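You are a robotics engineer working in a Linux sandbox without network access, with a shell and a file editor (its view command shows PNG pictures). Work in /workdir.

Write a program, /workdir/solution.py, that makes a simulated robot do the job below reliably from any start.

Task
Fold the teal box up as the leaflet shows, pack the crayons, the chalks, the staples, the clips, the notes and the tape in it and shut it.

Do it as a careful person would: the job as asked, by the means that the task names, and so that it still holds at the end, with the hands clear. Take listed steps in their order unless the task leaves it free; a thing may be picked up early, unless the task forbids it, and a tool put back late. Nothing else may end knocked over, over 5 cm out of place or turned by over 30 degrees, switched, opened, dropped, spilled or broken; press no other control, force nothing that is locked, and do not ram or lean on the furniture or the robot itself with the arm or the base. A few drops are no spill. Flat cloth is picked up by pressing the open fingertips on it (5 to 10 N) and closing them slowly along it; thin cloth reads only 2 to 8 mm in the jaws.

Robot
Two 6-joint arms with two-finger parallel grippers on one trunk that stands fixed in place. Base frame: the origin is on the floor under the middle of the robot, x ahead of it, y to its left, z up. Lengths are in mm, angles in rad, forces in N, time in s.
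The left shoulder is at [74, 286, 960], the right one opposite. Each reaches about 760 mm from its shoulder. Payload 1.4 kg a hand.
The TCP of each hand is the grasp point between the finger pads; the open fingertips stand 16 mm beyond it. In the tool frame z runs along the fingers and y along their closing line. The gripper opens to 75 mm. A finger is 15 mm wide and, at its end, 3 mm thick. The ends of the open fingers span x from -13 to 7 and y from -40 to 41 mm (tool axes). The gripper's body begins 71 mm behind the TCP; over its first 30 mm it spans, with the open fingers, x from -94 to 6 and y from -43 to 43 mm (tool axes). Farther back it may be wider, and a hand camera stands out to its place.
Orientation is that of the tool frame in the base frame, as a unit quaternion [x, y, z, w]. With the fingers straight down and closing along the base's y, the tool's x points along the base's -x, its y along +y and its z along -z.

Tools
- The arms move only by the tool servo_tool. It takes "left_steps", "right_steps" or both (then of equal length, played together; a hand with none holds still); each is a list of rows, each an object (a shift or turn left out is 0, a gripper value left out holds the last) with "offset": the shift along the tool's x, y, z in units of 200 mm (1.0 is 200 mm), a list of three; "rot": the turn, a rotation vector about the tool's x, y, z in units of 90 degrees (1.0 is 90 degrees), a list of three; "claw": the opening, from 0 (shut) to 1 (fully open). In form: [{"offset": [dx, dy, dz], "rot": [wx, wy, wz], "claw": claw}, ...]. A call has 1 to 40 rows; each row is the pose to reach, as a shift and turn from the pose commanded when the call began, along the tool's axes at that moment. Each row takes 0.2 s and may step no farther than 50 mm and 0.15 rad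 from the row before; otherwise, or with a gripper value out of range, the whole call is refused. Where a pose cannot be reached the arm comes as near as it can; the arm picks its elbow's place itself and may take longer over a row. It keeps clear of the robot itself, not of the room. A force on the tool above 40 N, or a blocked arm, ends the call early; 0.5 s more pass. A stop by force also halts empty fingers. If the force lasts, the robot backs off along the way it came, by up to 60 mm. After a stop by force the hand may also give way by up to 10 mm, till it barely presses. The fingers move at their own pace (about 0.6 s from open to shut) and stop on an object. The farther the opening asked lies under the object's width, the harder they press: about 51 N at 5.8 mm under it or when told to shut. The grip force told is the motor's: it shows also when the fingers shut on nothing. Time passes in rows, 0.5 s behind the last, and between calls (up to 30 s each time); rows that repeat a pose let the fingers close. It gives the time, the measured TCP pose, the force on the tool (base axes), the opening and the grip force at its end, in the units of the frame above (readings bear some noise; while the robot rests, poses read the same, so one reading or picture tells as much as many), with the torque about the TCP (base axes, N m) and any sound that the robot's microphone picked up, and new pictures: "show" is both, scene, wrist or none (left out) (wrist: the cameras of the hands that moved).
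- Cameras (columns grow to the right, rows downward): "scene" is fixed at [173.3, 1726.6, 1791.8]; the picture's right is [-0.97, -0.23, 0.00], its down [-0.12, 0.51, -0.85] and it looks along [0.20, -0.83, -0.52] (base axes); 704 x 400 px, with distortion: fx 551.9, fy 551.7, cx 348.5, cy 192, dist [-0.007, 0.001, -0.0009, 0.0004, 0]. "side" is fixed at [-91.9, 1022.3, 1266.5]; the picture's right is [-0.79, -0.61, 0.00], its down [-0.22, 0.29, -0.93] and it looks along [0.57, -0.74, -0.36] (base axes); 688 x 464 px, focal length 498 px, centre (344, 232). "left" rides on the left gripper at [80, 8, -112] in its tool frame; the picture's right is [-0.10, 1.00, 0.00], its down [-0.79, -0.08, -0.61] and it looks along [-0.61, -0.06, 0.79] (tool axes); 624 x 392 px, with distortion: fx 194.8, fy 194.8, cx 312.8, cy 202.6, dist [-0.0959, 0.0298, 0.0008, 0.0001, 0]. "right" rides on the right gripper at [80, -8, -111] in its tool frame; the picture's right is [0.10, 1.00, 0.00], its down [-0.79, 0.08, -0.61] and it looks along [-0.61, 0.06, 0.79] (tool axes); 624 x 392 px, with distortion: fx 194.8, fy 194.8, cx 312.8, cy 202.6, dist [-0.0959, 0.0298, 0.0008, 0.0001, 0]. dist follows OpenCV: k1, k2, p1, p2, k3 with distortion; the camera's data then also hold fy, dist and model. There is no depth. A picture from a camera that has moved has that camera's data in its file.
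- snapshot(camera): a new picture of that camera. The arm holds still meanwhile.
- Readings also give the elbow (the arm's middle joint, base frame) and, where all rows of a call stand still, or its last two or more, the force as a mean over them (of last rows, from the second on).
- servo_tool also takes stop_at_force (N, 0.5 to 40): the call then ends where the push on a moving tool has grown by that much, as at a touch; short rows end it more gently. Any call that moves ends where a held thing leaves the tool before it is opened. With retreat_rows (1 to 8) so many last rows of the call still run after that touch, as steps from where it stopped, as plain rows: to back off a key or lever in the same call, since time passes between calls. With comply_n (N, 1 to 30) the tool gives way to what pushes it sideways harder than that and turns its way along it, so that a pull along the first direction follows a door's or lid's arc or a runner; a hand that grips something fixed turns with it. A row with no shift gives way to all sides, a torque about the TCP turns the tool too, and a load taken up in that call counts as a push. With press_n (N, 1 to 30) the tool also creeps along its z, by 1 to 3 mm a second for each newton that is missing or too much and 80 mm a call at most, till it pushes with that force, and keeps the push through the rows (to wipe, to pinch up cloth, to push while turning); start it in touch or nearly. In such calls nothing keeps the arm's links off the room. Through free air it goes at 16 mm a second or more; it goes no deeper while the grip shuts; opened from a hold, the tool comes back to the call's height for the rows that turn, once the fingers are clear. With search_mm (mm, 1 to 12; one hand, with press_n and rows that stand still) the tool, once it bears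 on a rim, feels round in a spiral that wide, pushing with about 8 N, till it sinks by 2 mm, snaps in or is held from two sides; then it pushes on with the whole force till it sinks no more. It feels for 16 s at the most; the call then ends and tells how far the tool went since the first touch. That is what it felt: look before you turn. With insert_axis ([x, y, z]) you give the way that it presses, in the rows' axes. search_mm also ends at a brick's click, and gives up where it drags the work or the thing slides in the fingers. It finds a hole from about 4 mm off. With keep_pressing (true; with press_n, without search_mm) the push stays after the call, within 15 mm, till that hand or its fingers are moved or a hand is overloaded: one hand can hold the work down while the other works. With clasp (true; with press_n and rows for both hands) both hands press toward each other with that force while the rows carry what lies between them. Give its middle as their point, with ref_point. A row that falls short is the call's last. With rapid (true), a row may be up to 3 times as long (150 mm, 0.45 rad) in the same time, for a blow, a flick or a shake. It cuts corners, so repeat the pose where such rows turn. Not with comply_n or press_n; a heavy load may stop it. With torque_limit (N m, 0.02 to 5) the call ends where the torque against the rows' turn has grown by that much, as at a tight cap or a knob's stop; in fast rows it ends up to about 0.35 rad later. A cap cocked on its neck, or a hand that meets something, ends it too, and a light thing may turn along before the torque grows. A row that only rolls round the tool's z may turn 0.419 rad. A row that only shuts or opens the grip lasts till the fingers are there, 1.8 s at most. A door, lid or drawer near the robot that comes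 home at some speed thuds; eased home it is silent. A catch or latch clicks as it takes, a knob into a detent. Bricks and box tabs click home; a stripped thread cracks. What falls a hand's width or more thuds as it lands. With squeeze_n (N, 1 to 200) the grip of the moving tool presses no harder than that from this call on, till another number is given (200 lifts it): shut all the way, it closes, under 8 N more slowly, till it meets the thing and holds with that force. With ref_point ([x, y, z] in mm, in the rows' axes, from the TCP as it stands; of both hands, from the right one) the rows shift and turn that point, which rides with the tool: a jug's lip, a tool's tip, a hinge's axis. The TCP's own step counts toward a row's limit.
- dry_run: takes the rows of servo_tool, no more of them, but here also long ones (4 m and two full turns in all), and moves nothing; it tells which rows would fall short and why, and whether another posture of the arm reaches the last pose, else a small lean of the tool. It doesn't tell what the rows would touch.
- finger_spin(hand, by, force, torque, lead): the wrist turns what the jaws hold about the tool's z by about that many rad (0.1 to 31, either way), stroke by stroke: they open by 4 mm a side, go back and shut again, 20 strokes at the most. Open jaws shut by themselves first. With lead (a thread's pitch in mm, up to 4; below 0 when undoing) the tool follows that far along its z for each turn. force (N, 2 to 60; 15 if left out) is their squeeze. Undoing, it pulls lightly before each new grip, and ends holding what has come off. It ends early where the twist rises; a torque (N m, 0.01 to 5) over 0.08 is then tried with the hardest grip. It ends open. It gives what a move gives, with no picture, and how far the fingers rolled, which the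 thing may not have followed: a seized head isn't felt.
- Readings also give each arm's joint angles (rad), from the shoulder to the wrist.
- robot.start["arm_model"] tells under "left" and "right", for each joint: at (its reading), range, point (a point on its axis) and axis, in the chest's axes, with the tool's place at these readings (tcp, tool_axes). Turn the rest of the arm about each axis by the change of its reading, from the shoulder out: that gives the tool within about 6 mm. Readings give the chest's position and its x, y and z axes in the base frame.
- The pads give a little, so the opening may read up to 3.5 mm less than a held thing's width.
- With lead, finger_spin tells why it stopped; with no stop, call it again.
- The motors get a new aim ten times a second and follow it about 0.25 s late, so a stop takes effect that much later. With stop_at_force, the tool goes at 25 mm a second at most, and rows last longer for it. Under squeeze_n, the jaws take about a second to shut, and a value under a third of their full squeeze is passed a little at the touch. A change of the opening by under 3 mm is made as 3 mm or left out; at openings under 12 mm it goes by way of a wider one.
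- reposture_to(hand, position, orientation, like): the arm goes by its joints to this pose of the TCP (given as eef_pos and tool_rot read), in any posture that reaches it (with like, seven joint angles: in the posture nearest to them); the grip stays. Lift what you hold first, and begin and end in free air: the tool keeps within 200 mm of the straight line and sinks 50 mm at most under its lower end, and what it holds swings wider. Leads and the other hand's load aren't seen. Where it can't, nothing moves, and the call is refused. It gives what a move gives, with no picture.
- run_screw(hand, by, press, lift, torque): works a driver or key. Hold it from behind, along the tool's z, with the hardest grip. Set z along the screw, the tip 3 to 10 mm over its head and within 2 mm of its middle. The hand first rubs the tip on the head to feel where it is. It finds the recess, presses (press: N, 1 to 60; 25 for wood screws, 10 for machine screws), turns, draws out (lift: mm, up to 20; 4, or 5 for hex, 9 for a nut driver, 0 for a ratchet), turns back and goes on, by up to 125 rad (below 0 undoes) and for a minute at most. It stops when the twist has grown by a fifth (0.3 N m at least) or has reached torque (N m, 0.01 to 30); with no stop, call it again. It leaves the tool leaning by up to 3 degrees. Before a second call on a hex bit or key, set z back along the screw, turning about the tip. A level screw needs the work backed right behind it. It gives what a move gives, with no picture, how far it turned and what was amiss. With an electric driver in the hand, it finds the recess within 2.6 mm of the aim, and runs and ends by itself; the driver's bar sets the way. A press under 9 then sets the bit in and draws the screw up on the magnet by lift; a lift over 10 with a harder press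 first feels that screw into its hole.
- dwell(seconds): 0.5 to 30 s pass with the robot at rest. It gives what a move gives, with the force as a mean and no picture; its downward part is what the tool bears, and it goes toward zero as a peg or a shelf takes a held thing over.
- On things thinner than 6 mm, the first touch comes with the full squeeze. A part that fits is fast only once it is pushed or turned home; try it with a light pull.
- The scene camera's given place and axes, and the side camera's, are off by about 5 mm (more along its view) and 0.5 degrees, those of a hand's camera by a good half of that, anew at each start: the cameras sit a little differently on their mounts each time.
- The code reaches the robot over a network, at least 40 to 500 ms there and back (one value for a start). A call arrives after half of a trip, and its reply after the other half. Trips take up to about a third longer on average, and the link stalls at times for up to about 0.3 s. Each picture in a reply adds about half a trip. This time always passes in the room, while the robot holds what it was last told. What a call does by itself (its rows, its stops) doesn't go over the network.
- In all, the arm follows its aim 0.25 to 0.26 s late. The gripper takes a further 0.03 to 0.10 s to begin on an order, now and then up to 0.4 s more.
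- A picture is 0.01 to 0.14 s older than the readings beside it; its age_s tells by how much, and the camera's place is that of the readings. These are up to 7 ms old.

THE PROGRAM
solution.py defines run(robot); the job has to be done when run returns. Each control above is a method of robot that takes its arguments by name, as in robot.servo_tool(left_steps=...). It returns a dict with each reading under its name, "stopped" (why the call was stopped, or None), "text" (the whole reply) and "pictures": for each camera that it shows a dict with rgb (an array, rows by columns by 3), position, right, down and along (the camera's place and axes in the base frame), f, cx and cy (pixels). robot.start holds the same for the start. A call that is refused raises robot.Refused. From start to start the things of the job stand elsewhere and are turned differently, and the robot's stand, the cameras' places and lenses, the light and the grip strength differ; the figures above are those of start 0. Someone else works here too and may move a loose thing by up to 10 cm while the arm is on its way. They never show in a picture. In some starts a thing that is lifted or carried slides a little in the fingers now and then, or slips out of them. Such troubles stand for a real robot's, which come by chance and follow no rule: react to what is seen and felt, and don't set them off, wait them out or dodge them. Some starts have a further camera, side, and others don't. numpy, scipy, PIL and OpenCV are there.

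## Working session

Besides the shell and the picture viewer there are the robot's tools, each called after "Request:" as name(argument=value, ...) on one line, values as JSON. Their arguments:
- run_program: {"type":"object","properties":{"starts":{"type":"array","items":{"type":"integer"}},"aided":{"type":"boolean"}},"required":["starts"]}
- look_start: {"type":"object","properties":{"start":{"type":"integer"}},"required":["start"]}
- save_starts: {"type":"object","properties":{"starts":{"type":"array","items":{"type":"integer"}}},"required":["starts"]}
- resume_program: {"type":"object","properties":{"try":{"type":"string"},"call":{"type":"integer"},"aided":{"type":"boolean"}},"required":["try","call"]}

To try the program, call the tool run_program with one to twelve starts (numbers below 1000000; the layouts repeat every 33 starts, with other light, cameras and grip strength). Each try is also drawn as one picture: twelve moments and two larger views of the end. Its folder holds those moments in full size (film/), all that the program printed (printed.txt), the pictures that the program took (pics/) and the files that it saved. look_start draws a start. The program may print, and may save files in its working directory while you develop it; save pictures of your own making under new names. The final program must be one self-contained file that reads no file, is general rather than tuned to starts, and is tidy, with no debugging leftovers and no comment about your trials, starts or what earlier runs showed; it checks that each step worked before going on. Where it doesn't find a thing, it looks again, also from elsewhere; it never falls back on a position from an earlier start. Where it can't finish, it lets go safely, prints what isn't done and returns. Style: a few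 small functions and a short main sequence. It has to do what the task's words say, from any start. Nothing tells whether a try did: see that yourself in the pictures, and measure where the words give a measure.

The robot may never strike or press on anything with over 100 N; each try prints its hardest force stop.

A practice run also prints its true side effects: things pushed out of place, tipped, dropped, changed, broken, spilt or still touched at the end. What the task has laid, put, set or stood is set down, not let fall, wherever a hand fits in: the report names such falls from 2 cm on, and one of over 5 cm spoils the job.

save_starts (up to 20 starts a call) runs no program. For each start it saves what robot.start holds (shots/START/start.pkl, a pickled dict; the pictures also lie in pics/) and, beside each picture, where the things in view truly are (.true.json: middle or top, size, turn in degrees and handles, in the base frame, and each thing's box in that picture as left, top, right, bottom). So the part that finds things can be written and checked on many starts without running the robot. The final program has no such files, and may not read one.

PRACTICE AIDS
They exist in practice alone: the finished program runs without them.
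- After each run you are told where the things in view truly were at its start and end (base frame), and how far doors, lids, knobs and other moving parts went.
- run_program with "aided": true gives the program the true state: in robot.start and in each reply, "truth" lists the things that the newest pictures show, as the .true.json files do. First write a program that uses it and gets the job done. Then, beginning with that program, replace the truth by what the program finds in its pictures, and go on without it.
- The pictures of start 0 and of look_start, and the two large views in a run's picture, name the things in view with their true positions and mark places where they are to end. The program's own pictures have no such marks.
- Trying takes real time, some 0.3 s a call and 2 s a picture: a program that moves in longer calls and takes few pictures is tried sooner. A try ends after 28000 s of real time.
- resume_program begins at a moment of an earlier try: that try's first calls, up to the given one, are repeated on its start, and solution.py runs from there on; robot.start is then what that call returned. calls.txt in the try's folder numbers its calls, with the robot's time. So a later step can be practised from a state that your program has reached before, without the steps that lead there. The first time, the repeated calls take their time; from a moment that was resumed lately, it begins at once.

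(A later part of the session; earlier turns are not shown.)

```bash
cd /workdir; cat src/c_things.py src/d_arm.py src/e_look.py src/e_map.py
```

```text
# ---------------------------------------------------------------- the things to pack and how they are seen

# A thing's frame lies in the middle of its bottom, with x along its length.  Its slot is where that goes in the box.
Thing = collections.namedtuple('Thing', 'size hue slot')
THINGS = {'crayons': Thing((75, 48, 18), 20, (-60, 0, 3)), 'chalks': Thing((75, 44, 18), 267, (0, 0, 3)),
          'staples': Thing((62, 34, 17), 224, (-60, 0, 21)), 'clips': Thing((56, 38, 18), 0, (0, 0, 21)),
          'notes': Thing((50, 50, 18), 51, (60, 0, 3)), 'tape': Thing((43, 43, 18), 339, (60, 0, 21))}
BOARD = TABLE + 12


def corners_of(name):
    length, width, height = THINGS[name].size
    rim = np.array(cos_sin(np.arange(0, 360, 15))).T if name == 'tape' else np.array([(1, 1), (1, -1), (-1, -1), (-1, 1)])
    return np.array([(x * length / 2, y * width / 2, z) for x, y in rim for z in (0, height)])


def patches(view, name):
    """The outlines of the patches of a thing's colour."""
    off = abs(wrap(view.hue - THINGS[name].hue))
    mask = np.uint8((off < (5.5 if name == 'notes' else 9)) & (view.colour > 0.25) & (view.value > 0.22))
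    mask = cv2.morphologyEx(mask, cv2.MORPH_OPEN, np.ones((2, 2), np.uint8), anchor=(0, 0))
    count, parts = cv2.connectedComponents(cv2.dilate(mask, np.ones((7, 7), np.uint8)))
    found = [np.argwhere((parts == part) & (mask > 0))[:, ::-1] for part in range(1, count)]
    return [cv2.convexHull(np.int32(pixels))[:, 0] for pixels in found if len(pixels) >= 40]


def fit_thing(view, name, patch, level):
    """The frame of a thing standing at this level that fits a patch best, and by how many mm it misses."""
    directions, rays = np.array(cos_sin(np.arange(0, 360, 10))), view.rays(patch)
    towards = unit(unit(rays).mean(0))
    facing = rot(unit(np.cross(Z, towards)) * np.arccos(towards[2]))
    middle = view.on_plane([patch.mean(0)], level + 9)[0]
    distance = norm(middle - view.pose[:3, 3])

    def extents(points):
        points = points @ facing
        return distance * (points[:, :2] / points[:, 2:] @ directions).max(0)

    def frame_of(x):
        return shift(x[0], x[1], level) @ turn(Z, x[2])

    def misses(x):
        return extents(apply(inv(view.pose) @ frame_of(x), corners_of(name))) - extents(rays)

    best = min((least_squares(misses, [*middle[:2], yaw], max_nfev=12) for yaw in (0, 60, 120)), key=lambda fit: fit.cost)
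    return np.sqrt(np.mean(best.fun ** 2)), frame_of(best.x)


def locate(views, name, level):
    """The frame of a thing that stands at this level, by the view that shows it best, or None."""
    fits = [fit_thing(view, name, patch, level) for view in views for patch in patches(view, name)
            if norm(view.on_plane([patch.mean(0)], level)[0] - [450, 0, TABLE]) < 600]
    miss, frame = min(fits, key=lambda fit: fit[0], default=(np.inf, None))
    trace(None, None, f'locate {name} {miss:.1f} {None if frame is None else place_of(frame).round()} {np.sort([f[0] for f in fits])[:5]}')
    return frame if miss < 4.5 else None
# ---------------------------------------------------------------- the arms

JOINTS = [0, 1, 3, 4, 5, 6]
STIFFNESS = np.array([80, 80, 80, 10, 10, 10]) * 1e3         # N mm per rad
STICTION = np.array([4.5, 13, 10, 9, 7.5, 7.5]) / 1e3        # rad by which a joint trails its command
PLATFORM_FRONT, PLATFORM_LEVELS = 140, (845, 905)             # what the arms stand on
FINGER_END, JAWS = 16.0, 75.0
FINGER_OUTLINE = np.array([(-27.1, 0, -28), (-6.8, 0, -2), (5.2, 0, 0), (5.2, 3.1, 0), (5, 5.6, -14), (5, 8.7, -30)])
FINGER = np.array([(x, y, z) for xs, ys, z in (((-7, 5), (0, 3), 0), ((-70, 6), (0, 20), -76)) for x in xs for y in ys])
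BODY = np.array(list(itertools.product((-94, 8), (-45, 45), (-74, -150))))
CAMERA = np.array(list(itertools.product((55, 105), (-30, 30), (-111, -151))))
HAND_BALLS = np.array([(-44, 0, -185), (-10, 0, -115), (-60, 0, -115), (80, 0, -130), (-30, 0, -70), (-12, 0, -35), (0, 0, -8)])
RADII = np.array([60, 60, 60, 52, 52, 52, 38, 42, 22, 9])
CUBE = np.array(list(itertools.product((-1, 1), repeat=3)))

Aim = collections.namedtuple('Aim', 'pose gap push', defaults=(None, None, (0, 0, 0)))


def hand_parts(gap):
    """The corners of the fingers, the gripper's body and the camera, in the frame of the fingertips."""
    return [(FINGER + Y * gap / 2) * [1, side, 1] for side in (1, -1)] + [BODY, CAMERA]


def pointing(point, yaw, pitch=0, roll=0):
    """The fingertips at a point, pointing down and by pitch toward yaw."""
    return pose(Rotation.from_euler('ZYZ', [yaw, 180 - pitch, roll], degrees=True).as_matrix(), point)


class Arm:
    """One arm: its kinematics, what was learnt of its errors and what it was last told.  Poses are the fingertips'."""

    def __init__(self, start, name):
        model = start['arm_model'][name]
        chest = np.round(start['chest position'], -1)
        self.name = name
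        self.axes = unit(np.array(model['axis'])[JOINTS])
        self.pivots = np.array(model['point'])[JOINTS] + chest
        self.rest = np.array(model['at'])[JOINTS]
        self.low, self.high = np.array(model['range'])[JOINTS].T
        tool = Rotation.from_matrix(np.array(model['tool_axes']).T).as_matrix()
        self.home = pose(tool, model['tcp'] + chest) @ shift(0, 0, FINGER_END)
        self.shoulder = np.r_[self.pivots[0, :2], self.pivots[1, 2]]
        self.offsets = np.zeros(6)
        self.gap = JAWS
        self.note(start)
        self.restart(start)
        self.mount = inv(self.command @ shift(0, 0, FINGER_END)) @ View(start['pictures'][name]).pose

    def note(self, reply):
        self.read = np.array(reply[self.name + '_joint angles'])[JOINTS]
        self.opening = reply[self.name + '_opening']
        self.force = np.array(reply[self.name + '_wrist_force'])

    def restart(self, reply):
        """Go on from the measured pose, as the robot does after a stop."""
        self.command = pose(Rotation.from_quat(reply[self.name + '_tool_rot']).as_matrix(), reply[self.name + '_eef_pos'])
        self.joints, self.lead, self.push = self.read, np.zeros(6), np.zeros(3)
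        self.goal = self.tip()

    def forward(self, joints):
        """The nominal pose at these joints, and how its point moves with each."""
        frame, axes, pivots = np.eye(4), [], []
        for axis, pivot, angle in zip(self.axes, self.pivots, np.degrees(joints - self.rest)):
            axes.append(frame[:3, :3] @ axis)
            pivots.append(apply(frame, pivot))
            frame = frame @ turn(axis, angle, pivot)
        frame = frame @ self.home
        return frame, np.cross(axes, frame[:3, 3] - pivots)

    def tip(self, joints=None):
        return self.forward((self.read if joints is None else joints) + self.offsets)[0]

    def solve(self, poses):
        """The joints for each of the poses, and how much room each leaves to the arm's limits (rad)."""
        sign, upper, fore, bend = np.sign(self.axes[0, 2]), 264.0, 252.2, 0.2402
        across, along = poses[..., :3, 0], poses[..., :3, 2]
        wrist = poses[..., :3, 3] - 44 * across - (166.4 + FINGER_END) * along - self.shoulder
        out = unit(wrist * [1, 1, 0])
        slope = np.arctan2((along * out).sum(-1), along[..., 2]) % (2 * np.pi)
        normal = out * np.cos(slope)[..., None] - Z * np.sin(slope)[..., None]
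        radius = norm(wrist[..., :2], axis=-1) - 20 - 74 * np.sin(slope)
        height = wrist[..., 2] - 74 * np.cos(slope)
        stretch = (radius ** 2 + height ** 2 - upper ** 2 - fore ** 2) / (2 * upper * fore)
        elbow = np.arccos(np.clip(stretch, -1, 1))
        lift = np.arctan2(radius, height) - np.arctan2(fore * np.sin(elbow), upper + fore * np.cos(elbow))
        roll = np.arctan2((across * np.cross(along, normal)).sum(-1), (across * normal).sum(-1))
        joints = np.stack([sign * np.arctan2(out[..., 1], out[..., 0]), lift, elbow + bend, slope - lift - elbow - bend,
                           np.arccos(sign * (along * np.cross(Z, out)).sum(-1)), sign * roll], -1) - self.offsets
        room = np.minimum(joints - self.low, self.high - joints).min(-1)
        return joints, np.minimum(room, 2 * (0.98 - stretch))

    def room(self, poses):
        """The room that each pose leaves to the arm's limits and to the robot's own trunk."""
        nearest = spots_at(poses, np.vstack([BODY, CAMERA, [-90, 0, -250]]))[..., 0].min(-1)
        return np.minimum(self.solve(poses)[1], (np.minimum(nearest + 100, poses[..., 0, 3]) - 260) / 100)

    def balls(self, poses):
        """The middles of the balls that stand for the forearm and the hand, in each of the poses."""
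        swing, lift, elbow = np.moveaxis(self.solve(poses)[0][..., :3, None], -2, 0)
        out = np.cos(swing) * X + np.sin(swing) * Y * np.sign(self.axes[0, 2])
        start = self.shoulder + out * (20 + 264 * np.sin(lift)) + Z * 264 * np.cos(lift)
        along = out * np.sin(lift + elbow - 0.24) + Z * np.cos(lift + elbow - 0.24)
        return np.concatenate([start[..., None, :] + along[..., None, :] * [[0], [125], [250]], spots_at(poses, HAND_BALLS)], -2)

    def nearest(self, target):
        """The joints for a pose, the hand leaning and rolling just as much as it takes to get there."""
        leans = np.radians(np.r_[0:70:0.25, 0:-50:-0.25])
        poses = np.repeat(target[None], len(leans), 0)
        side = unit(np.cross(target[:3, 3] - self.shoulder, Z))
        poses[:, :3, :3] = Rotation.from_rotvec(np.outer(leans, side)).as_matrix() @ target[:3, :3]
        for _ in range(2):
            roll = self.solve(poses)[0][:, 5]
            excess = (roll - np.clip(roll, self.low[5] + 0.04, self.high[5] - 0.04)) * np.sign(self.axes[0, 2])
            poses[:, :3, :3] = poses[:, :3, :3] @ Rotation.from_rotvec(np.outer(-excess, Z)).as_matrix()
        joints, room = self.solve(poses)
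        return np.clip(joints[np.argmin(abs(leans) + 1e3 * np.maximum(0.02 - room, 0))], self.low, self.high)

    def line(self, aims, step):
        """Rows of joints, gap and push that go straight from aim to aim, by step mm at a time."""
        rows = []
        for target, gap, push in aims:
            target, push = self.goal if target is None else target, np.array(push, float)
            self.gap = self.gap if gap is None else gap
            distance, angle = apart(self.goal, target)
            count = int(np.ceil(max(distance / step, angle / min(7, 0.6 * step), norm(push - self.push) / 3, 1)))
            rows += [(self.nearest(blend(self.goal, target, part)), self.gap, self.push + (push - self.push) * part)
                     for part in np.arange(1, count + 1) / count]
            self.goal, self.push = target, push
        return rows

    def swing(self, target, gap=None):
        """Rows that go to a pose joint by joint, never lower than at either end."""
        ends = np.array([self.nearest(self.goal), self.nearest(target)])
        self.goal, self.push, self.gap = self.tip(ends[1]), np.zeros(3), self.gap if gap is None else gap
        heights = [self.tip(joints)[2, 3] for joints in ends]
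        count = int(np.ceil(max(apart(self.tip(ends[0]), self.goal)[0] / 35, np.ptp(ends, axis=0).max() / 0.11, 1)))
        rows = []
        for part in np.arange(1, count + 1) / count:
            joints = ends[0] + (ends[1] - ends[0]) * part
            sag = heights[0] + (heights[1] - heights[0]) * part - self.tip(joints)[2, 3]
            rows.append((self.nearest(shift(0, 0, sag) @ self.tip(joints)) if sag > 1 else joints, self.gap, self.push))
        return rows

    def give(self, joints, push):
        """How far the soft joints give under a push, short of where the robot would take the arm for blocked."""
        slopes = self.forward(joints)[1]
        bend = slopes @ push / STIFFNESS
        return bend * min(1, 110 / max(norm(bend @ slopes), 1))

    def order(self, joints, push):
        """The pose to command so that the soft joints come to these angles and press with this force."""
        self.lead = np.clip(self.lead + 3 * (joints - self.joints), -STICTION, STICTION)
        self.joints = joints
        asked = joints + self.lead + self.give(joints, push)
        return self.forward(np.clip(asked, self.low + 0.006, self.high - 0.006))[0] @ shift(0, 0, -FINGER_END)

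    def strained(self, aim):
        """Where the fingertips are with this aim, and where they are told to go so as to push."""
        joints = self.nearest(aim.pose)
        return self.tip(joints), self.tip(joints + self.give(joints, aim.push))

    def view(self, picture):
        """The hand camera's picture, placed by the corrected kinematics and with the robot itself masked."""
        view = View(picture)
        view.pose = self.tip() @ self.mount
        for corners in hand_parts(self.opening)[:3]:
            view.hide(view.project(apply(inv(self.mount), corners)))
        pixels = np.argwhere(view.clear[::8, ::8])[:, ::-1] * 8
        for height in (level for level in PLATFORM_LEVELS if level < view.pose[2, 3]):
            for x, y in pixels[view.on_plane(pixels, height)[:, 0] < PLATFORM_FRONT]:
                view.clear[max(y - 6, 0):y + 7, max(x - 6, 0):x + 7] = 0
        return view

    def fit_mount(self, views):
        """Correct the camera's place on the hand by where the open fingers show in these pictures."""
        dark = -np.mean([view.rgb.max(2) for view in views], 0)
        corners = FINGER_OUTLINE + Y * self.opening / 2
        pieces = [(a + (b - a) * part, unit(b - a)) for a, b in zip(corners, corners[1:])
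                  for part in (np.linspace(0.15, 0.85, 6) if norm(b - a) > 5 else [0.5])]
        points, along = (np.vstack([part, part * [1, -1, 1]]) for part in map(np.array, zip(*pieces)))
        points, along, change = apply(inv(self.mount), points), along @ self.mount[:3, :3], np.zeros(3)
        outward = np.cross(unit(points), along) * np.repeat([-1, 1], len(pieces))[:, None]
        for reach in (12, 8, 4, 2):
            pixels, normals = views[0].outline(points - change, along, outward)
            edges, fall = find_edges(dark, pixels, normals, reach)
            change = settle(lambda x: ((views[0].project(points - x) - edges) * normals).sum(1)[fall > 6],
                            change, np.full(3, 4.0), reach / 8)[0]
        self.mount = self.mount @ shift(*change)


class Rig:
    """Both arms, moved through the robot's calls."""

    def __init__(self, robot):
        self.robot = robot
        self.left, self.right = self.arms = [Arm(robot.start, name) for name in ('left', 'right')]

    def other(self, arm):
        return self.right if arm is self.left else self.left

    def play(self, tracks, **options):
        """Play each arm's rows together; gives the number of clicks heard."""
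        count = max(map(len, tracks.values()))
        orders, last = [], {arm: arm.command for arm in tracks}
        for index in range(count):
            rows = {arm: rows[min(index, len(rows) - 1)] for arm, rows in tracks.items()}
            ahead = {arm: arm.order(joints, push) for arm, (joints, _, push) in rows.items()}
            pieces = 1 + int(max(max(np.divide(apart(last[arm], ahead[arm]), (48, 8.2))) for arm in tracks))
            orders += [{arm: (blend(last[arm], ahead[arm], (k + 1) / pieces), rows[arm][1]) for arm in tracks}
                       for k in range(pieces)]
            last = ahead
        clicks = 0
        for index in range(0, len(orders), 40):
            batch, steps = orders[index:index + 40], {}
            for arm in tracks:
                moves = [(inv(arm.command) @ order[arm][0], order[arm][1]) for order in batch]
                steps[arm.name + '_steps'] = [
                    {'offset': list(move[:3, 3] / 200), 'rot': list(rotvec(move[:3, :3]) / (np.pi / 2)),
                     'claw': float(np.clip(gap / JAWS, 0, 1))} for move, gap in moves]
                arm.command = batch[-1][arm][0]
            reply = self.robot.servo_tool(**steps, **options)
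            clicks += reply['text'].count('click')
            stopped = 'now the measured one' in reply['text']
            for arm in self.arms:
                arm.note(reply)
                if stopped:
                    arm.restart(reply)
            if stopped or 'out of reach' in reply['text']:
                raise Stopped
        return clicks

    def anchor(self, arm):
        """Tell the arm its whole pose anew: after a stop it is not known exactly what it aims at."""
        arm.note(self.robot.reposture_to(
            hand=arm.name, position=list(arm.command[:3, 3]), like=list(np.insert(arm.read, 2, 0)),
            orientation=list(Rotation.from_matrix(arm.command[:3, :3]).as_quat())))

    def move(self, arm, aims, step=25, **options):
        return self.play({arm: arm.line(aims, step)}, **options)

    def picture(self, arm):
        """What a hand's camera sees once the arm has come to rest."""
        reply = self.robot.dwell(seconds=0.5)
        arm.note(reply)
        view, other = arm.view(self.robot.snapshot(camera=arm.name)['pictures'][arm.name]), self.other(arm)
        other.note(reply)
        parts = [apply(other.tip(), corners) for corners in hand_parts(other.opening)]
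        parts += [middle + radius * 0.9 * CUBE for middle, radius in zip(other.balls(other.tip()), RADII[:5])]
        for corners in (apply(inv(view.pose), corners) for corners in parts):
            if corners[:, 2].min() > 10:
                view.hide(view.project(corners))
        return view
# ---------------------------------------------------------------- looking at the box

class Job(Rig):
    """The rig with what is known of the box and its surroundings."""

    def __init__(self, robot):
        super().__init__(robot)
        self.frame = on_table(400, 200, -90)
        self.angles = dict.fromkeys(NAMES, 0.0)
        self.things = {}
        self.edge, self.clearing, self.airspace = None, None, None

    def local(self, arm):
        """An arm's fingertips in the box frame."""
        return inv(self.frame) @ arm.tip()

    def panel(self, name, changes={}):
        """A panel's pose in the box frame, with some angles changed."""
        return panel_frames({**self.angles, **changes})[NAMES.index(name)]

    def rim(self, changes={}):
        return carried(panel_frames({**self.angles, **changes})[RIM_PANEL], RIM_POINT)

    def raised(self, but=(), changes={}):
        """Points on the rims of the panels that stand off the table, in the box frame."""
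        wanted = (self.rim(changes)[:, 2] > 8) & ~np.isin(RIM_PANEL, [NAMES.index(name) for name in but])
        return np.vstack([self.rim(changes)[wanted][::2], -Z * 1e3])

    def travel(self, arm, target, gap=None):
        """Go to a pose, by way of a height at which the hand clears the box unless it is near."""
        top = 0 if max(apart(arm.goal, target)) < 20 else TABLE + max(self.rim()[:, 2].max(), 40) + 35
        start, end = (shift(0, 0, max(top - spot[2, 3], 0)) @ spot for spot in (arm.goal, target))
        self.play({arm: arm.line([Aim(start)], 35) + arm.swing(end, gap) + arm.line([Aim(target)], 35)})

    def aims(self, poses, gap=None, down=0):
        return [Aim(self.frame @ local, gap, -down * Z) for local in poses]

    def from_shoulder(self, arm, point, pitch=0, roll=0):
        """The pose in the box frame at a point of it, leaning away from the arm's shoulder."""
        return pointing(point, heading(point - apply(inv(self.frame), arm.shoulder)), pitch, roll)


def measure(job, arm, view, spans={}, tilt=1.0):
    """Update the box's pose and angles from a view, seeking some anew within their spans; tells whether it showed."""
    pivot, place = job.local(arm)[:3, 3], place_of(job.frame)
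    for patch in (patch for name in THINGS for patch in patches(view, name)):
        view.hide(patch, 4)
    for attempt in range(2):
        angles = {**job.angles, **{name: np.clip(job.angles[name], *span) for name, span in spans.items()}}
        if attempt:
            around = itertools.product(range(-120, 121, 30), range(-120, 121, 30), range(-36, 37, 12))
            place = search_box([view], angles, place + np.array(list(around)))[0]
        frame = fit_box(view, on_table(*place), angles, {}, (24, 16, 8, 4), pivot, tilt, spans)[0]
        for name, span in spans.items():
            angles[name] = scan(view, frame, angles, name, span)
        loose = {name: 4 if name in spans else 2 for name in NAMES if name in spans or 4 < abs(angles[name]) != 90}
        frame, angles, spread, share = fit_box(view, on_table(*place_of(frame)), angles, loose, (8, 6, 4, 2), pivot, tilt)
        wrong, seen = Coverage(view, frame).mismatch(angles)
        if share - 4 * wrong / seen > 0.55 and spread[3:6].max() < 4:
            panels, _, pixels, normals = visible_rim(view, inv(view.pose) @ frame @ panel_frames(angles))
            found = panels[teal_edges(view, pixels, normals, 2)[1]]
            shown = all((found == NAMES.index(name)).sum() >= 7 for name in spans)
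            job.frame, job.angles = frame, angles if shown else job.angles
            return shown
    return False


def overview(job, arm, spans={}):
    """Look at the box, or at the panels in question, from one place after another till they show."""
    chosen = np.isin(RIM_PANEL, [NAMES.index(name) for name in spans or ['floor']])
    middle = job.rim()[chosen].mean(0) * [0.8, 0.8, 1]
    for height, pitch, roll in ((130, 10, 0), (110, 10, 70), (110, 10, -70), (230, 20, 0), (230, 25, 50), (230, 25, -50)):
        job.travel(arm, job.frame @ job.from_shoulder(arm, middle + Z * height, pitch, roll))
        if measure(job, arm, job.picture(arm), spans):
            return
    raise Failed('the box was lost from sight')


def look(job, arm, spans={}):
    """Measure the box from where the hand is, or else from above; tells by how much it was off there."""
    here, before = arm.goal[:3, 3], job.frame
    if not measure(job, arm, job.picture(arm), spans):
        overview(job, arm, spans)
    return norm(apply(job.frame @ inv(before), here) - here)


def hover(job, arm, local, gap, height=60):
    """Bring the hand over a pose in the box frame, measuring the box from there till it stays put."""
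    for _ in range(4):
        job.travel(arm, job.frame @ shift(0, 0, height) @ local, gap)
        if look(job, arm) < 12:
            return job.travel(arm, job.frame @ shift(0, 0, height) @ local, gap)
    raise Failed('the box does not lie still')


def park(job, arm):
    side = np.sign(arm.shoulder[1])
    spot = pointing(arm.shoulder + [210, 90 * side, -20], 20 * side)
    if apart(arm.goal, spot)[0] > 20:
        job.travel(arm, spot)


def recover(job):
    """After a stop: let go, raise the hands that are near the box, and tell each arm its pose anew."""
    for arm in job.arms:
        rise = max(TABLE + 150 - arm.goal[2, 3], 0)
        for aims in ([Aim(None, min(arm.opening + 25, JAWS))] * 3, [Aim(shift(0, 0, rise) @ arm.goal)]) if rise else ():
            with contextlib.suppress(Stopped):
                job.move(arm, aims, squeeze_n=200)
    for arm in job.arms:
        job.anchor(arm)


def find_blank(job):
    """Find the flat blank in the first pictures, or else in new ones from above the table."""
    pictures = job.robot.start['pictures']
    views = [arm.view(pictures[arm.name]) for arm in job.arms]
    views += [View(picture) for name, picture in pictures.items() if name not in ('left', 'right')]
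    places = list(itertools.product(range(250, 650, 50), range(-400, 500, 50), range(0, 360, 20)))
    for yaw in (-25, 0, -50, None):
        place, cover = search_box(views, job.angles, places)
        if cover > 0.4:
            job.frame = on_table(*place)
            return
        if yaw is not None:
            job.travel(job.left, pointing(job.left.shoulder + apply(turn(Z, yaw), [330, 0, 40]), yaw, 25))
            views = [job.picture(job.left)]
    raise Failed('the box was not found')


def calibrate(job):
    """Learn both cameras' mounts and both arms' joint offsets from pictures of the flat blank."""
    seen = []
    for arm, side in zip(job.arms, (1, -1)):
        views = []
        for back, height, pitch, roll in ((0, 170, 15, 0), (20, 110, 10, 60), (0, 100, 40, 10), (60, 120, 10, -60)):
            point = np.maximum(job.frame[:3, 3], [400, -np.inf, 0]) + Z * height
            point = apply(inv(job.frame), point + back * unit((arm.shoulder - point) * [1, 1, 0]))
            job.travel(arm, job.frame @ job.from_shoulder(arm, point, pitch, roll * side), JAWS)
            views.append(job.picture(arm))
            if measure(job, arm, views[-1], tilt=4):
                seen.append((arm, arm.read, inv(job.frame) @ views[-1].pose, place_of(job.frame)))
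                job.frame = on_table(*place_of(job.frame))
        arm.fit_mount(views)
        park(job, arm)
    if any(sum(sight[0] is arm for sight in seen) < 2 for arm in job.arms):
        return False

    def misses(x):
        job.left.offsets, job.right.offsets = x[:6] / 20, x[6:12] / 20
        pairs = [(arm.tip(read), on_table(*x[12:]) @ camera @ inv(arm.mount)) for arm, read, camera, _ in seen]
        return np.concatenate([x[:12]] + [np.r_[(a - b)[:3, 3], 200 * rotvec(a[:3, :3] @ b[:3, :3].T)] for a, b in pairs])

    best = least_squares(misses, np.r_[np.zeros(12), seen[0][3]], loss='soft_l1', f_scale=2).x
    job.frame, worst = on_table(*best[12:]), abs(misses(best)[12:]).max()
    for arm in job.arms:
        arm.goal = arm.tip(arm.joints)
    return worst < 6
# ---------------------------------------------------------------- the table

MAP_CORNER, MAP_CELL, MAP_SHAPE = np.array([0, -600]), 4, (250, 350)
MAP_POINTS = np.dstack([*np.indices(MAP_SHAPE) * MAP_CELL + MAP_CORNER[:, None, None], np.full(MAP_SHAPE, TABLE)])


def survey(job):
    """Pictures of the whole table, from high above it."""
    views = []
    for arm, looks in ((job.left, ((40, 25), (0, 0), (-15, 30))), (job.right, ((30, 0), (10, 30), (-20, 20)))):
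        for yaw, pitch in looks:
            job.travel(arm, pointing(arm.shoulder + apply(turn(Z, yaw), [260 + 3 * pitch, 0, 40]), yaw, pitch), JAWS)
            views.append(job.picture(arm))
        park(job, arm)
    return views


def bare(view):
    """Where a picture shows something like the bare table: grey, bright and smooth."""
    shade = cv2.GaussianBlur(np.log(view.value + 0.1), (0, 0), 1.2)
    return (view.colour < 0.1) & (view.value > 0.6) & (np.hypot(*np.gradient(shade)) < 0.017)


def poll(views, masks):
    """For each spot of the table, the views' votes for and against its lying in their masks; near ones weigh most."""
    votes = np.zeros(MAP_SHAPE)
    for view, mask in zip(views, masks):
        points = apply(inv(view.pose), MAP_POINTS)
        weight = (unit(points)[..., 2] > 0.45) / norm(points, axis=-1) ** 2
        votes += weight * sample(np.where(mask, 1.0, -1.0) * view.clear, view.project(points), 0)
    return votes


def distances(mask):
    """How far each spot of the table is from those in a mask."""
    return cv2.distanceTransform(np.uint8(~mask), cv2.DIST_L2, 5) * MAP_CELL


def map_table(job, views):
    """Find the table's front edge, and how far each spot is from all that stands round the box and from the leaflet."""
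    votes = poll(views, map(bare, views))
    off_card = distances(owners(apply(inv(job.frame), MAP_POINTS).reshape(-1, 3)).reshape(MAP_SHAPE) < 255)
    share = ((votes > 0) & (off_card > 14)).sum(1) / np.maximum(((votes != 0) & (off_card > 14)).sum(1), 20)
    job.edge = MAP_POINTS[np.argmax(np.convolve(share > 0.5, np.ones(10), 'valid') == 10), 0, 0] - MAP_CELL
    free = (votes > 0) | (off_card <= 14) | (MAP_POINTS[..., 0] < job.edge + 28)
    free = distances(distances(~free) > 28) <= 28
    free = distances(distances(free) > 10) > 10
    parts = cv2.connectedComponents(np.uint8(free), connectivity=4)[1]
    drawings = distances((poll(views, [view.teal for view in views]) > 0) & (off_card > 35) & (MAP_POINTS[..., 0] > job.edge))
    job.clearing, job.airspace = distances(parts != parts[0, 0]), distances((parts != parts[0, 0]) & (drawings < 160))


def on_map(image, points):
    return map_coordinates(image, np.moveaxis(points[..., :2] - MAP_CORNER, -1, 0) / MAP_CELL, order=1, mode='nearest')


def intrusion(job, poses):
    """By how much the hand comes too near to the leaflet, which leans back, in each of these poses."""
    balls = spots_at(poses, HAND_BALLS[[0, 2, 3, 4]])
    return np.maximum([105, 65, 50, 55] - on_map(job.airspace, balls - 0.45 * X * (balls[..., 2:] - TABLE)), 0).max(-1)
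```

```bash
cd /workdir; cat src/f_plan.py src/g_fold.py src/h_tray.py
```

```text
# ---------------------------------------------------------------- choosing how to work, and where

# Ways to do a step: for each, its data, the hand's poses in the box frame and a penalty.  The footing must lie on
# the table.  Where the step takes two hands, the other one presses the box down at one of the held points.
Ways = collections.namedtuple('Ways', 'options poses penalties footing held', defaults=(None,))

HOLD = 14
LEANS = np.array([turn(X, tilt) @ turn(Y, -pitch) @ turn(Z, roll)
                  for tilt in (0, -20, 20) for roll in (0, -45, 45) for pitch in (10, 25, 40)])


def clearance(poses, gap, points):
    """How far the hand stays from these points, and its body from the table, in each pose in the box frame."""
    parts = hand_parts(gap)
    room = spots_at(poses, np.vstack([parts[0][4:], parts[1][4:], *parts[2:]]))[..., 2].min(-1)
    local = (points - poses[..., None, :3, 3]) @ poses[..., :3, :3]
    for part in parts:
        faces = np.unique(ConvexHull(part).equations.round(3), axis=0)
        room = np.minimum(room, (local @ faces[:, :3].T + faces[:, 3]).max(-1).min(-1))
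    return room


def strain(room):
    return 40 * np.maximum(0.3 - room, 0) + 1e3 * np.maximum(0.08 - room, 0)


def arms_apart(first, second):
    """The room between two arms, for each set of balls of the first with each of the second."""
    count = first.shape[-2]
    a, b = (np.float32(balls).reshape(*balls.shape[:-3], -1, 3) for balls in (first, second))
    squares = (a * a).sum(-1)[..., None] + (b * b).sum(-1)[..., None, :] - 2 * a @ np.swapaxes(b, -1, -2)
    between = np.sqrt(abs(squares)).reshape(*first.shape[:-1], -1, count) - np.float32(RADII[:count])
    return (between.min(-1) - RADII[:count, None]).min(-2)


def holds(arm, frames, points, leans):
    """Poses in which an arm could press on these points of the box, for each of the frames."""
    spots = spots_at(frames, points)
    out = unit((spots - arm.shoulder) * [1, 1, 0])
    poses = np.tile(np.eye(4), (*spots.shape[:2], 1, 1))
    poses[..., :3, :] = np.stack([-out, np.cross(Z, out), 0 * out - Z, spots], -1)
    return (poses[:, :, None] @ leans).reshape(len(frames), -1, 4, 4)


def costs(job, ways, frames):
    """The cost of each way for each arm, with the box in each of these frames."""
    poses = frames[:, None, None] @ ways.poses
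    overhang = np.maximum(job.edge - spots_at(frames, ways.footing)[..., 0].min(1), 0)
    table = np.stack([strain(arm.room(poses).min(2)) for arm in job.arms], 1) + ways.penalties
    table += 5 * overhang[:, None, None] + 3 * intrusion(job, poses).max(2)[:, None]
    for index, holder in enumerate(job.arms[::-1] if ways.held is not None else []):
        hopeful = table[:, index].min(1) <= max(table[:, index].min(), 150)
        spots = frames[hopeful, None] @ ways.held if ways.held.ndim == 3 else holds(holder, frames[hopeful], ways.held, LEANS[:3])
        mine, theirs = holder.balls(spots)[..., :7, :], job.arms[index].balls(poses[hopeful])[..., :7, :]
        between = np.minimum(arms_apart(mine, theirs[:, :, 0]), arms_apart(mine, theirs[:, :, -1]))
        own = strain(holder.room(spots)) + 30 * (1 + spots[..., 2, 2]) + 3 * intrusion(job, spots)
        table[hopeful, index] += (own[..., None] + np.maximum(45 - between, 0)).min(1)
        table[~hopeful, index] += 300
    return table


def choose(job, ways):
    """The best arm and way where the box lies; the other arm is parked."""
    table = costs(job, ways, job.frame[None])[0]
    arm, way = np.unravel_index(table.argmin(), table.shape)
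    park(job, job.arms[1 - arm])
    trace(job, job.arms[arm], f'choose {table.min():.0f}')
    return job.arms[arm], ways.options[way]


def best_hold(job, worker, aims, wanted, obstacles):
    """Of these poses for the other hand, the one that keeps best away from the obstacles and from the worker."""
    arm = job.other(worker)
    wanted = wanted[np.argsort(-arm.room(wanted))[:max((arm.room(wanted) > 0).sum(), 10)]]
    both = np.array([arm.strained(Aim(spot, 0, -HOLD * Z)) for spot in wanted])
    theirs = worker.balls(np.array([worker.strained(aim) for aim in aims]))
    hands = np.min([arms_apart(arm.balls(poses), theirs[:, kind]).min(1)
                    for poses, kind in ((both[:, 0], 0), (both[:, 1], 1), (shift(0, 0, 70) @ both[:, 0], 0))], 0)
    walls = clearance(inv(job.frame) @ both[:, 0], 0, obstacles)
    room = arm.room(both).min(1)
    walls = np.minimum(walls, 12) - intrusion(job, both[:, 0])
    best = (np.minimum(hands, 45) + 4 * walls - strain(room) - 20 * both[:, 0, 2, 2]).argmax()
    spot = inv(job.frame) @ both[best, 0]
    trace(job, arm, f'choose hold {spot[:3, 3]} {spot[:3, 2].round(2)} hands {hands[best]:.0f} walls {walls[best]:.0f} room {room[best]:.2f}')
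    return spot


def press(job, arm, spot, gap=None, force=HOLD):
    """Come down on a spot of the box and bear on it."""
    job.move(arm, job.aims([shift(0, 0, 12) @ spot], gap), squeeze_n=200)
    job.move(arm, job.aims([spot]) + job.aims([spot], down=force), step=3)


def hold_floor(job, worker, aims, points):
    """Press the floor down at one of the points with the other hand."""
    arm = job.other(worker)
    spot = best_hold(job, worker, [Aim(worker.goal), *aims], holds(arm, job.frame[None], points, LEANS)[0], job.raised())
    job.travel(arm, job.frame @ shift(0, 0, 70) @ spot, 0)
    press(job, arm, spot)


def lift_off(job, arm):
    job.move(arm, [Aim(), Aim(shift(0, 0, 8) @ arm.goal), Aim(shift(0, 0, 100) @ arm.goal)])
    park(job, arm)


def pinch(point, direction, flip):
    """The jaws across the flat card, their tips at this point of it and pointing this way along it."""
    along = np.r_[cos_sin(direction), 0]
    return pose(np.array([np.cross(flip * Z, along), flip * Z, along]).T, [*point, CARD / 2])


def side_grips(job, rows, depth):
    """Grips from above on the sides that stand up, and their penalties."""
    sides = {name: sign for name, sign in (('left side', -1), ('right side', 1)) if job.angles[name] > 55}
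    grips = np.array([job.panel(name) @ pinch((sign * (152 - depth), y), 90 + sign * 90 + pitch, flip)
                      for name, sign in sides.items() for y in rows for pitch in range(-30, 31, 10) for flip in (1, -1)])
    return grips, 3 * np.maximum(8 - clearance(grips, 24, job.raised(sides)), 0)


def grasp(job, arm, grip, gap, force):
    """Close the jaws on a standing panel."""
    hover(job, arm, grip @ shift(0, 0, -45), gap, 25)
    job.move(arm, job.aims([grip @ shift(0, 0, -45), grip]), step=12)
    job.move(arm, job.aims([grip] * 4, 0), squeeze_n=force)
    if arm.opening < 0.8:
        raise Stopped


def release(job, arm, gap):
    back = arm.goal @ shift(0, 0, -45)
    job.move(arm, [Aim()] * 2 + [Aim(None, gap)] * 3 + [Aim(back), Aim(shift(0, 0, 45) @ back)], squeeze_n=200)


def crowding(job, frames):
    """By how much the box comes too near to other things, or to the robot, in each of these frames."""
    rim = spots_at(frames, job.rim()[::6])
    return np.maximum(12 - np.minimum(on_map(job.clearing, rim), rim[..., 0] - 100).min(-1), 0)


def plan_carry(job, place):
    """An arm, a grip and a clear route by which the box slides to a place, if there are any."""
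    start, parts = place_of(job.frame), np.linspace(0, 1, 13)
    change = np.r_[place[:2] - start[:2], wrap(place[2] - start[2])]
    grips, penalties = side_grips(job, (-30, 0, 30), 28)
    for bow in ((0, 0), (-50, 0), (0, 50), (-50, 50), (-100, 0), (0, -50)):
        route = np.array([on_table(*start + change * part + np.r_[bow, 0] * np.sin(np.pi * part)) for part in parts])
        rooms = np.array([arm.room(route[:, None] @ grips).min(0) for arm in job.arms])
        rooms -= intrusion(job, route[:, None] @ grips).max(0) / 50
        arm, grip = np.unravel_index((strain(rooms) + penalties + 30 * grips[:, 2, 2]).argmin(), rooms.shape)
        if rooms[arm, grip] > 0.02 and crowding(job, route).max() <= crowding(job, job.frame) + 1:
            return job.arms[arm], grips[grip], route


def carry(job, arm, grip, route):
    """Take the box by a side and slide it along a route."""
    park(job, job.other(arm))
    grasp(job, arm, grip, 30, 30)
    job.move(arm, [Aim(shift(0, 0, 4) @ frame @ grip) for frame in route] + [Aim(route[-1] @ grip)], step=15)
    job.frame = route[-1]
    release(job, arm, 30)
    look(job, arm)


def arrange(job, steps, limit=30, urgent=1):
    """Unless the urgent first of these steps go well where the box lies, slide it to where all of them go best."""
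    here = max(costs(job, ways, job.frame[None]).min() for ways in steps[:urgent])
    if here <= limit or max(job.angles['left side'], job.angles['right side']) < 55:
        return
    places = np.array(list(itertools.product(job.edge + np.arange(50, 320, 25), range(-60, 500, 35), range(-180, 180, 15))))
    frames = np.array([on_table(*place) for place in places])
    clear = (crowding(job, frames) == 0) & (spots_at(frames, [job.rim().mean(0)])[:, 0, 0] > job.edge + 70)
    places, frames = places[clear], frames[clear]
    each = np.array([np.concatenate([costs(job, ways, frames[index:index + 200]).min((1, 2))
                                     for index in range(0, len(frames), 200)]) for ways in steps])
    change = places - place_of(job.frame)
    worst = each[:urgent].max(0)
    total = worst + np.minimum(each, 2 * limit).sum(0) + norm(change[:, :2], axis=1) / 40 + abs(wrap(change[:, 2])) / 15
    for index in np.argsort(total)[:150]:
        plan = worst[index] < here - 10 and plan_carry(job, places[index])
        if plan:
            trace(job, plan[0], f'arrange {here:.0f} -> {places[index]} {each[:, index].round()}')
            return carry(job, *plan)


def work_on(job, name, span, wanted, step, tries=6):
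    """Repeat a step till a panel rests at the wanted angle or beyond, looking after each time."""
    for _ in range(tries):
        try:
            step()
        except Stopped:
            recover(job)
        arm = min(job.arms, key=lambda arm: norm(job.local(arm)[:3, 3]))
        look(job, arm, {name: span})
        mark(job)
        if job.angles[name] >= wanted:
            return
    raise Failed(f'the {name} would not fold')
# ---------------------------------------------------------------- creasing a flap with one hand

LEAN, NIP = 50, 9


class Crease:
    """A way for the jaws to stand across a hinge: one finger on the flat card, the other beyond the flap's edge."""

    def __init__(self, name, along, flip, pitch):
        _, self.outward, distance, outline = PANELS[name]
        self.length = max(np.dot(outline, self.outward[:2])) - distance
        self.force = 2.1 * np.ptp(np.dot(outline, np.cross(Z, self.outward)[:2])) / self.length
        self.hinge = self.outward * distance + abs(np.cross(Z, self.outward)) * along
        self.name, self.flip, self.pitch = name, flip, pitch

    def pose(self, inside, lean, gap, height=0):
        """The inner fingertip this far inside the hinge, the hand leaning inward over it."""
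        cos, sin = cos_sin(lean)
        span, across = self.outward * cos + Z * sin, self.flip * np.cross(self.outward, Z)
        along = self.outward * sin - Z * cos
        axes = np.array([across, np.cross(along, across), along]).T @ turn(Y, -self.pitch)[:3, :3]
        corner = axes[:, 0] * (5 if self.pitch > 0 else -7 if self.pitch < 0 else 0)
        return pose(axes, self.hinge - self.outward * inside + Z * (CARD + height) + span * gap / 2 - corner)

    def stance(self, inside, angle, depth):
        """The lean and the gap at which the outer finger holds the flap at this angle, its edge that far up the pad."""
        cos, sin = cos_sin(angle)
        edge = np.array([inside + self.length * cos, self.length * sin - CARD / 2])
        face = edge - 9 * np.array([cos, sin]) + CARD / 2 * np.array([sin, -cos])
        lean = heading(edge) - np.degrees(np.arcsin(min(depth / norm(edge), 1)))
        lean = np.clip(min(max(lean, angle - 90), heading(face)), -3, LEAN)
        crossing = (inside * sin + CARD) / np.sin(np.radians(angle - lean)) if angle > 90 + lean else 0
        return lean, max(edge @ cos_sin(lean), crossing)


def crease_ways(job, name):
    middle = 200 if 'wing' in name else 0
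    options = [Crease(name, middle + along, flip, pitch)
               for along in (-16, 16) for flip in (1, -1) for pitch in range(-15, 36, 5)]
    poses = np.array([[way.pose(20, lean, 50) for lean in (-3, LEAN)] for way in options])
    free = clearance(poses, 50, job.raised([name, *(other for other in NAMES if PANELS[other][0] == name)])).min(1)
    footing = [way.hinge + way.outward * reach for way in (options[0], options[-1]) for reach in (15, -60)]
    return Ways(options, poses, [abs(way.pitch) for way in options] + 10 * np.maximum(10 - free, 0), footing)


def stand(job, arm, way, inside, lean, gap, press):
    """Set the inner finger down on the card and press."""
    hover(job, arm, way.pose(inside, lean, gap), gap, 45)
    job.move(arm, job.aims([way.pose(inside, lean, gap, 10)]))
    job.move(arm, job.aims([way.pose(inside, lean, gap)]) + job.aims([way.pose(inside, lean, gap)], down=press), step=4)


def let_go(job, arm, way, inside, held, free):
    """Let the flap spring back, going from one lean and gap to another about the inner finger, and lift the hand off."""
    stances = np.linspace(held, free, 6)[1:]
    job.move(arm, [Aim(job.frame @ way.pose(inside, lean, gap), gap, -6 * Z) for lean, gap in stances])
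    job.move(arm, job.aims([way.pose(inside, *free, height) for height in (0, 6, 70)]))


def pry(job, arm, way, press=26):
    """Break a flat flap's crease: nip its cut edge against the finger on the card and rock the hand inward."""
    gap = way.length + NIP + 5.5
    stand(job, arm, way, NIP, -4, gap, press)
    job.move(arm, job.aims([way.pose(NIP, -4, gap - 5)] * 6, 0, press), squeeze_n=22)
    job.move(arm, job.aims([way.pose(NIP, lean, gap - 6) for lean in np.linspace(4, 32, 5)], 0, press))
    job.move(arm, job.aims([way.pose(NIP, LEAN, gap - 7)], 0, press), squeeze_n=2 * way.force)
    trace(job, arm, 'pry')
    let_go(job, arm, way, NIP, (LEAN, gap - 7), (10, JAWS))


def flatten(job, arm, way, lean, gap, force):
    """With the outer finger on the flap that leans far over, press it down onto the card and let it up again."""
    def aim(angle, lean, force):
        cos, sin = cos_sin(angle)
        tip = (way.length - 7) * np.array([cos, sin]) + CARD / 2 * np.array([sin, -cos - 1]) - gap * np.array(cos_sin(lean))
        return Aim(job.frame @ way.pose(-tip[0], lean, gap, tip[1]), gap, -force * (Z + 0.25 * job.frame[:3, :3] @ way.outward))

    job.move(arm, [aim(132, lean, 22), aim(146, 10, 24), aim(166, 10, force)] + [aim(166, 10, force)] * 5, step=8)
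    job.robot.dwell(seconds=12)
    trace(job, arm, 'flat')
    back = [aim(150, 10, 6), aim(125, 5, 2), aim(100, 0, 0), aim(85, 0, 0)]
    job.move(arm, back + [Aim(shift(0, 0, 60) @ back[-1].pose)], step=10)


def fold_over(job, arm, way, end, force=28):
    """Stand one finger on the card and carry the raised flap over with the other, like a pair of compasses."""
    start, press = job.angles[way.name], 24
    depth = 12 if start > 55 else min(way.length * cos_sin(start)[1], 30)
    inside = max(spot for spot in range(10, int(way.length) + 7) if way.stance(spot, start, depth)[1] < JAWS - 7)
    lean, gap = way.stance(inside, start, depth)
    most = min(end, 132, LEAN + np.degrees(np.arccos(max((4 - inside * cos_sin(LEAN)[0]) / way.length, -1))))
    stand(job, arm, way, inside, lean, JAWS, press)
    stances = [(lean, gap)] * 4 + [way.stance(inside, angle, depth) for angle in np.r_[start:most:6, [most] * 3]]
    job.move(arm, [Aim(job.frame @ way.pose(inside, lean, gap), max(gap - 4, 0), -press * Z)
                   for lean, gap in stances], squeeze_n=2.5 * way.force)
    trace(job, arm, f'fold {inside} {most:.0f} {stances[-1][0]:.0f} {stances[-1][1]:.0f}')
    if end > 140 and start > 55:
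        flatten(job, arm, way, stances[-1][0], arm.opening + 3, force)
    else:
        let_go(job, arm, way, inside, stances[-1], (max(lean, 3), JAWS))


def crease(job, name, end, wanted, later=()):
    """Bend a flap of the flat card so far over that it comes to rest at the wanted angle."""
    def step():
        arrange(job, [crease_ways(job, flap) for flap in (name, *later)])
        arm, way = choose(job, crease_ways(job, name))
        if job.angles[name] < 8:
            pry(job, arm, way)
        else:
            fold_over(job, arm, way, end)

    work_on(job, name, (0, 108), wanted, step, 7)
# ---------------------------------------------------------------- ears and walls

FINGERTIPS = np.array([(x, y, z) for xs, half, z in (((-7, 5), 3, 0), ((-23, 5), 7.5, -23)) for x in xs for y in (-half, half)])


def floor_points(rows):
    return np.array([(x, y, CARD) for x in (-55, 0, 55) for y in rows])


def behind_ear(job, name, hand, angle):
    """The pose in which the shut fingertips, turned like this hand, touch the back of an ear at this angle."""
    side, outward = PANELS[name][:2]
    ear = job.panel(name, {name: angle, side: 90})
    corners = FINGERTIPS @ hand[:3, :3].T
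    middle = corners.mean(0) * [1, 1, 0]
    depth = ((corners - middle) @ ear[:3, 2]).max()
    return shift(*apply(ear, 128 * PANELS[side][1] + 103 * outward - depth * Z) - middle) @ hand


def ear_ways(job, name):
    hands = [pointing((0, 0, 0), yaw, pitch) for yaw in range(0, 360, 30) for pitch in (0, 15, 30)]
    poses = np.array([[behind_ear(job, name, hand, angle) for angle in (-70, 40, 140)] for hand in hands])
    rows = -PANELS[name][1][1] * np.array([-10, 35])
    return Ways(hands, poses, 60 * (1 + poses[:, 0, 2, 2]), floor_points([-40, 40]), floor_points(rows))


def fold_ear(job, name, later=()):
    """Sweep an ear in with the shut fingertips, while the other hand holds the floor."""
    def sweep(hand):
        start = job.angles[name]
        return [Aim(job.frame @ behind_ear(job, name, hand, angle), 0,
                    job.frame[:3, :3] @ job.panel(name, {name: angle})[:3, 2] * np.clip((angle - start) / 10, 0, 2.5))
                for angle in np.linspace(start - 26, 140, 16)]

    def step():
        ways = ear_ways(job, name)
        arrange(job, [ways, *later])
        arm, hand = choose(job, ways)
        hover(job, arm, inv(job.frame) @ sweep(hand)[0].pose, 0, 70)
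        aims = sweep(hand)
        hold_floor(job, arm, aims, ways.held)
        job.move(arm, aims + aims[-1:] * 2, step=15)
        trace(job, arm, 'ear')
        back = [Aim(job.frame @ behind_ear(job, name, hand, angle)) for angle in range(130, 49, -20)]
        job.move(arm, back + [Aim(shift(0, 0, 70) @ back[-1].pose)])
        lift_off(job, job.other(arm))

    work_on(job, name, (-60, 104), 68, step, 4)


def tipped(wall, angle):
    """The tray's pose when tipped over a wall's hinge."""
    outward = PANELS[wall][1]
    return turn(np.cross(Z, outward), angle, 74 * outward)


def tip_ways(job, wall, most):
    outward = PANELS[wall][1]
    grips, penalties = side_grips(job, outward[1] * np.array([10, 25, 40]), 36)
    poses = np.array([tipped(wall, angle) for angle in np.linspace(0, most, 4)]) @ grips[:, None]
    beyond = job.raised()[(job.raised() @ outward > 120) | (job.raised()[:, 2] < 0)]
    penalties += 2 * np.maximum(18 - clearance(poses[:, -1], 0, beyond), 0) + 3 - grips[:, :3, 3] @ outward / 12
    return Ways(grips, poses, penalties, [(x, outward[1] * y, 0) for x in (-70, 70) for y in (0, 145)])


def raise_wall(job, wall, most, later=()):
    """Take the tray by a side and tip it over a wall's hinge, so that the table bends the wall up."""
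    def step():
        arrange(job, [tip_ways(job, wall, most), *later])
        arm, grip = choose(job, tip_ways(job, wall, most))
        grasp(job, arm, grip, 26, 200)
        route = [tipped(wall, angle) @ grip for angle in np.linspace(0, most, 13)]
        job.move(arm, job.aims(route + route[-1:] * 3, 0, 9))
        trace(job, arm, 'tip')
        job.move(arm, job.aims(route[::-2], 0, 2) + job.aims([grip]))
        release(job, arm, 34)

    work_on(job, wall, (0, 60), 22, step, 3)
```

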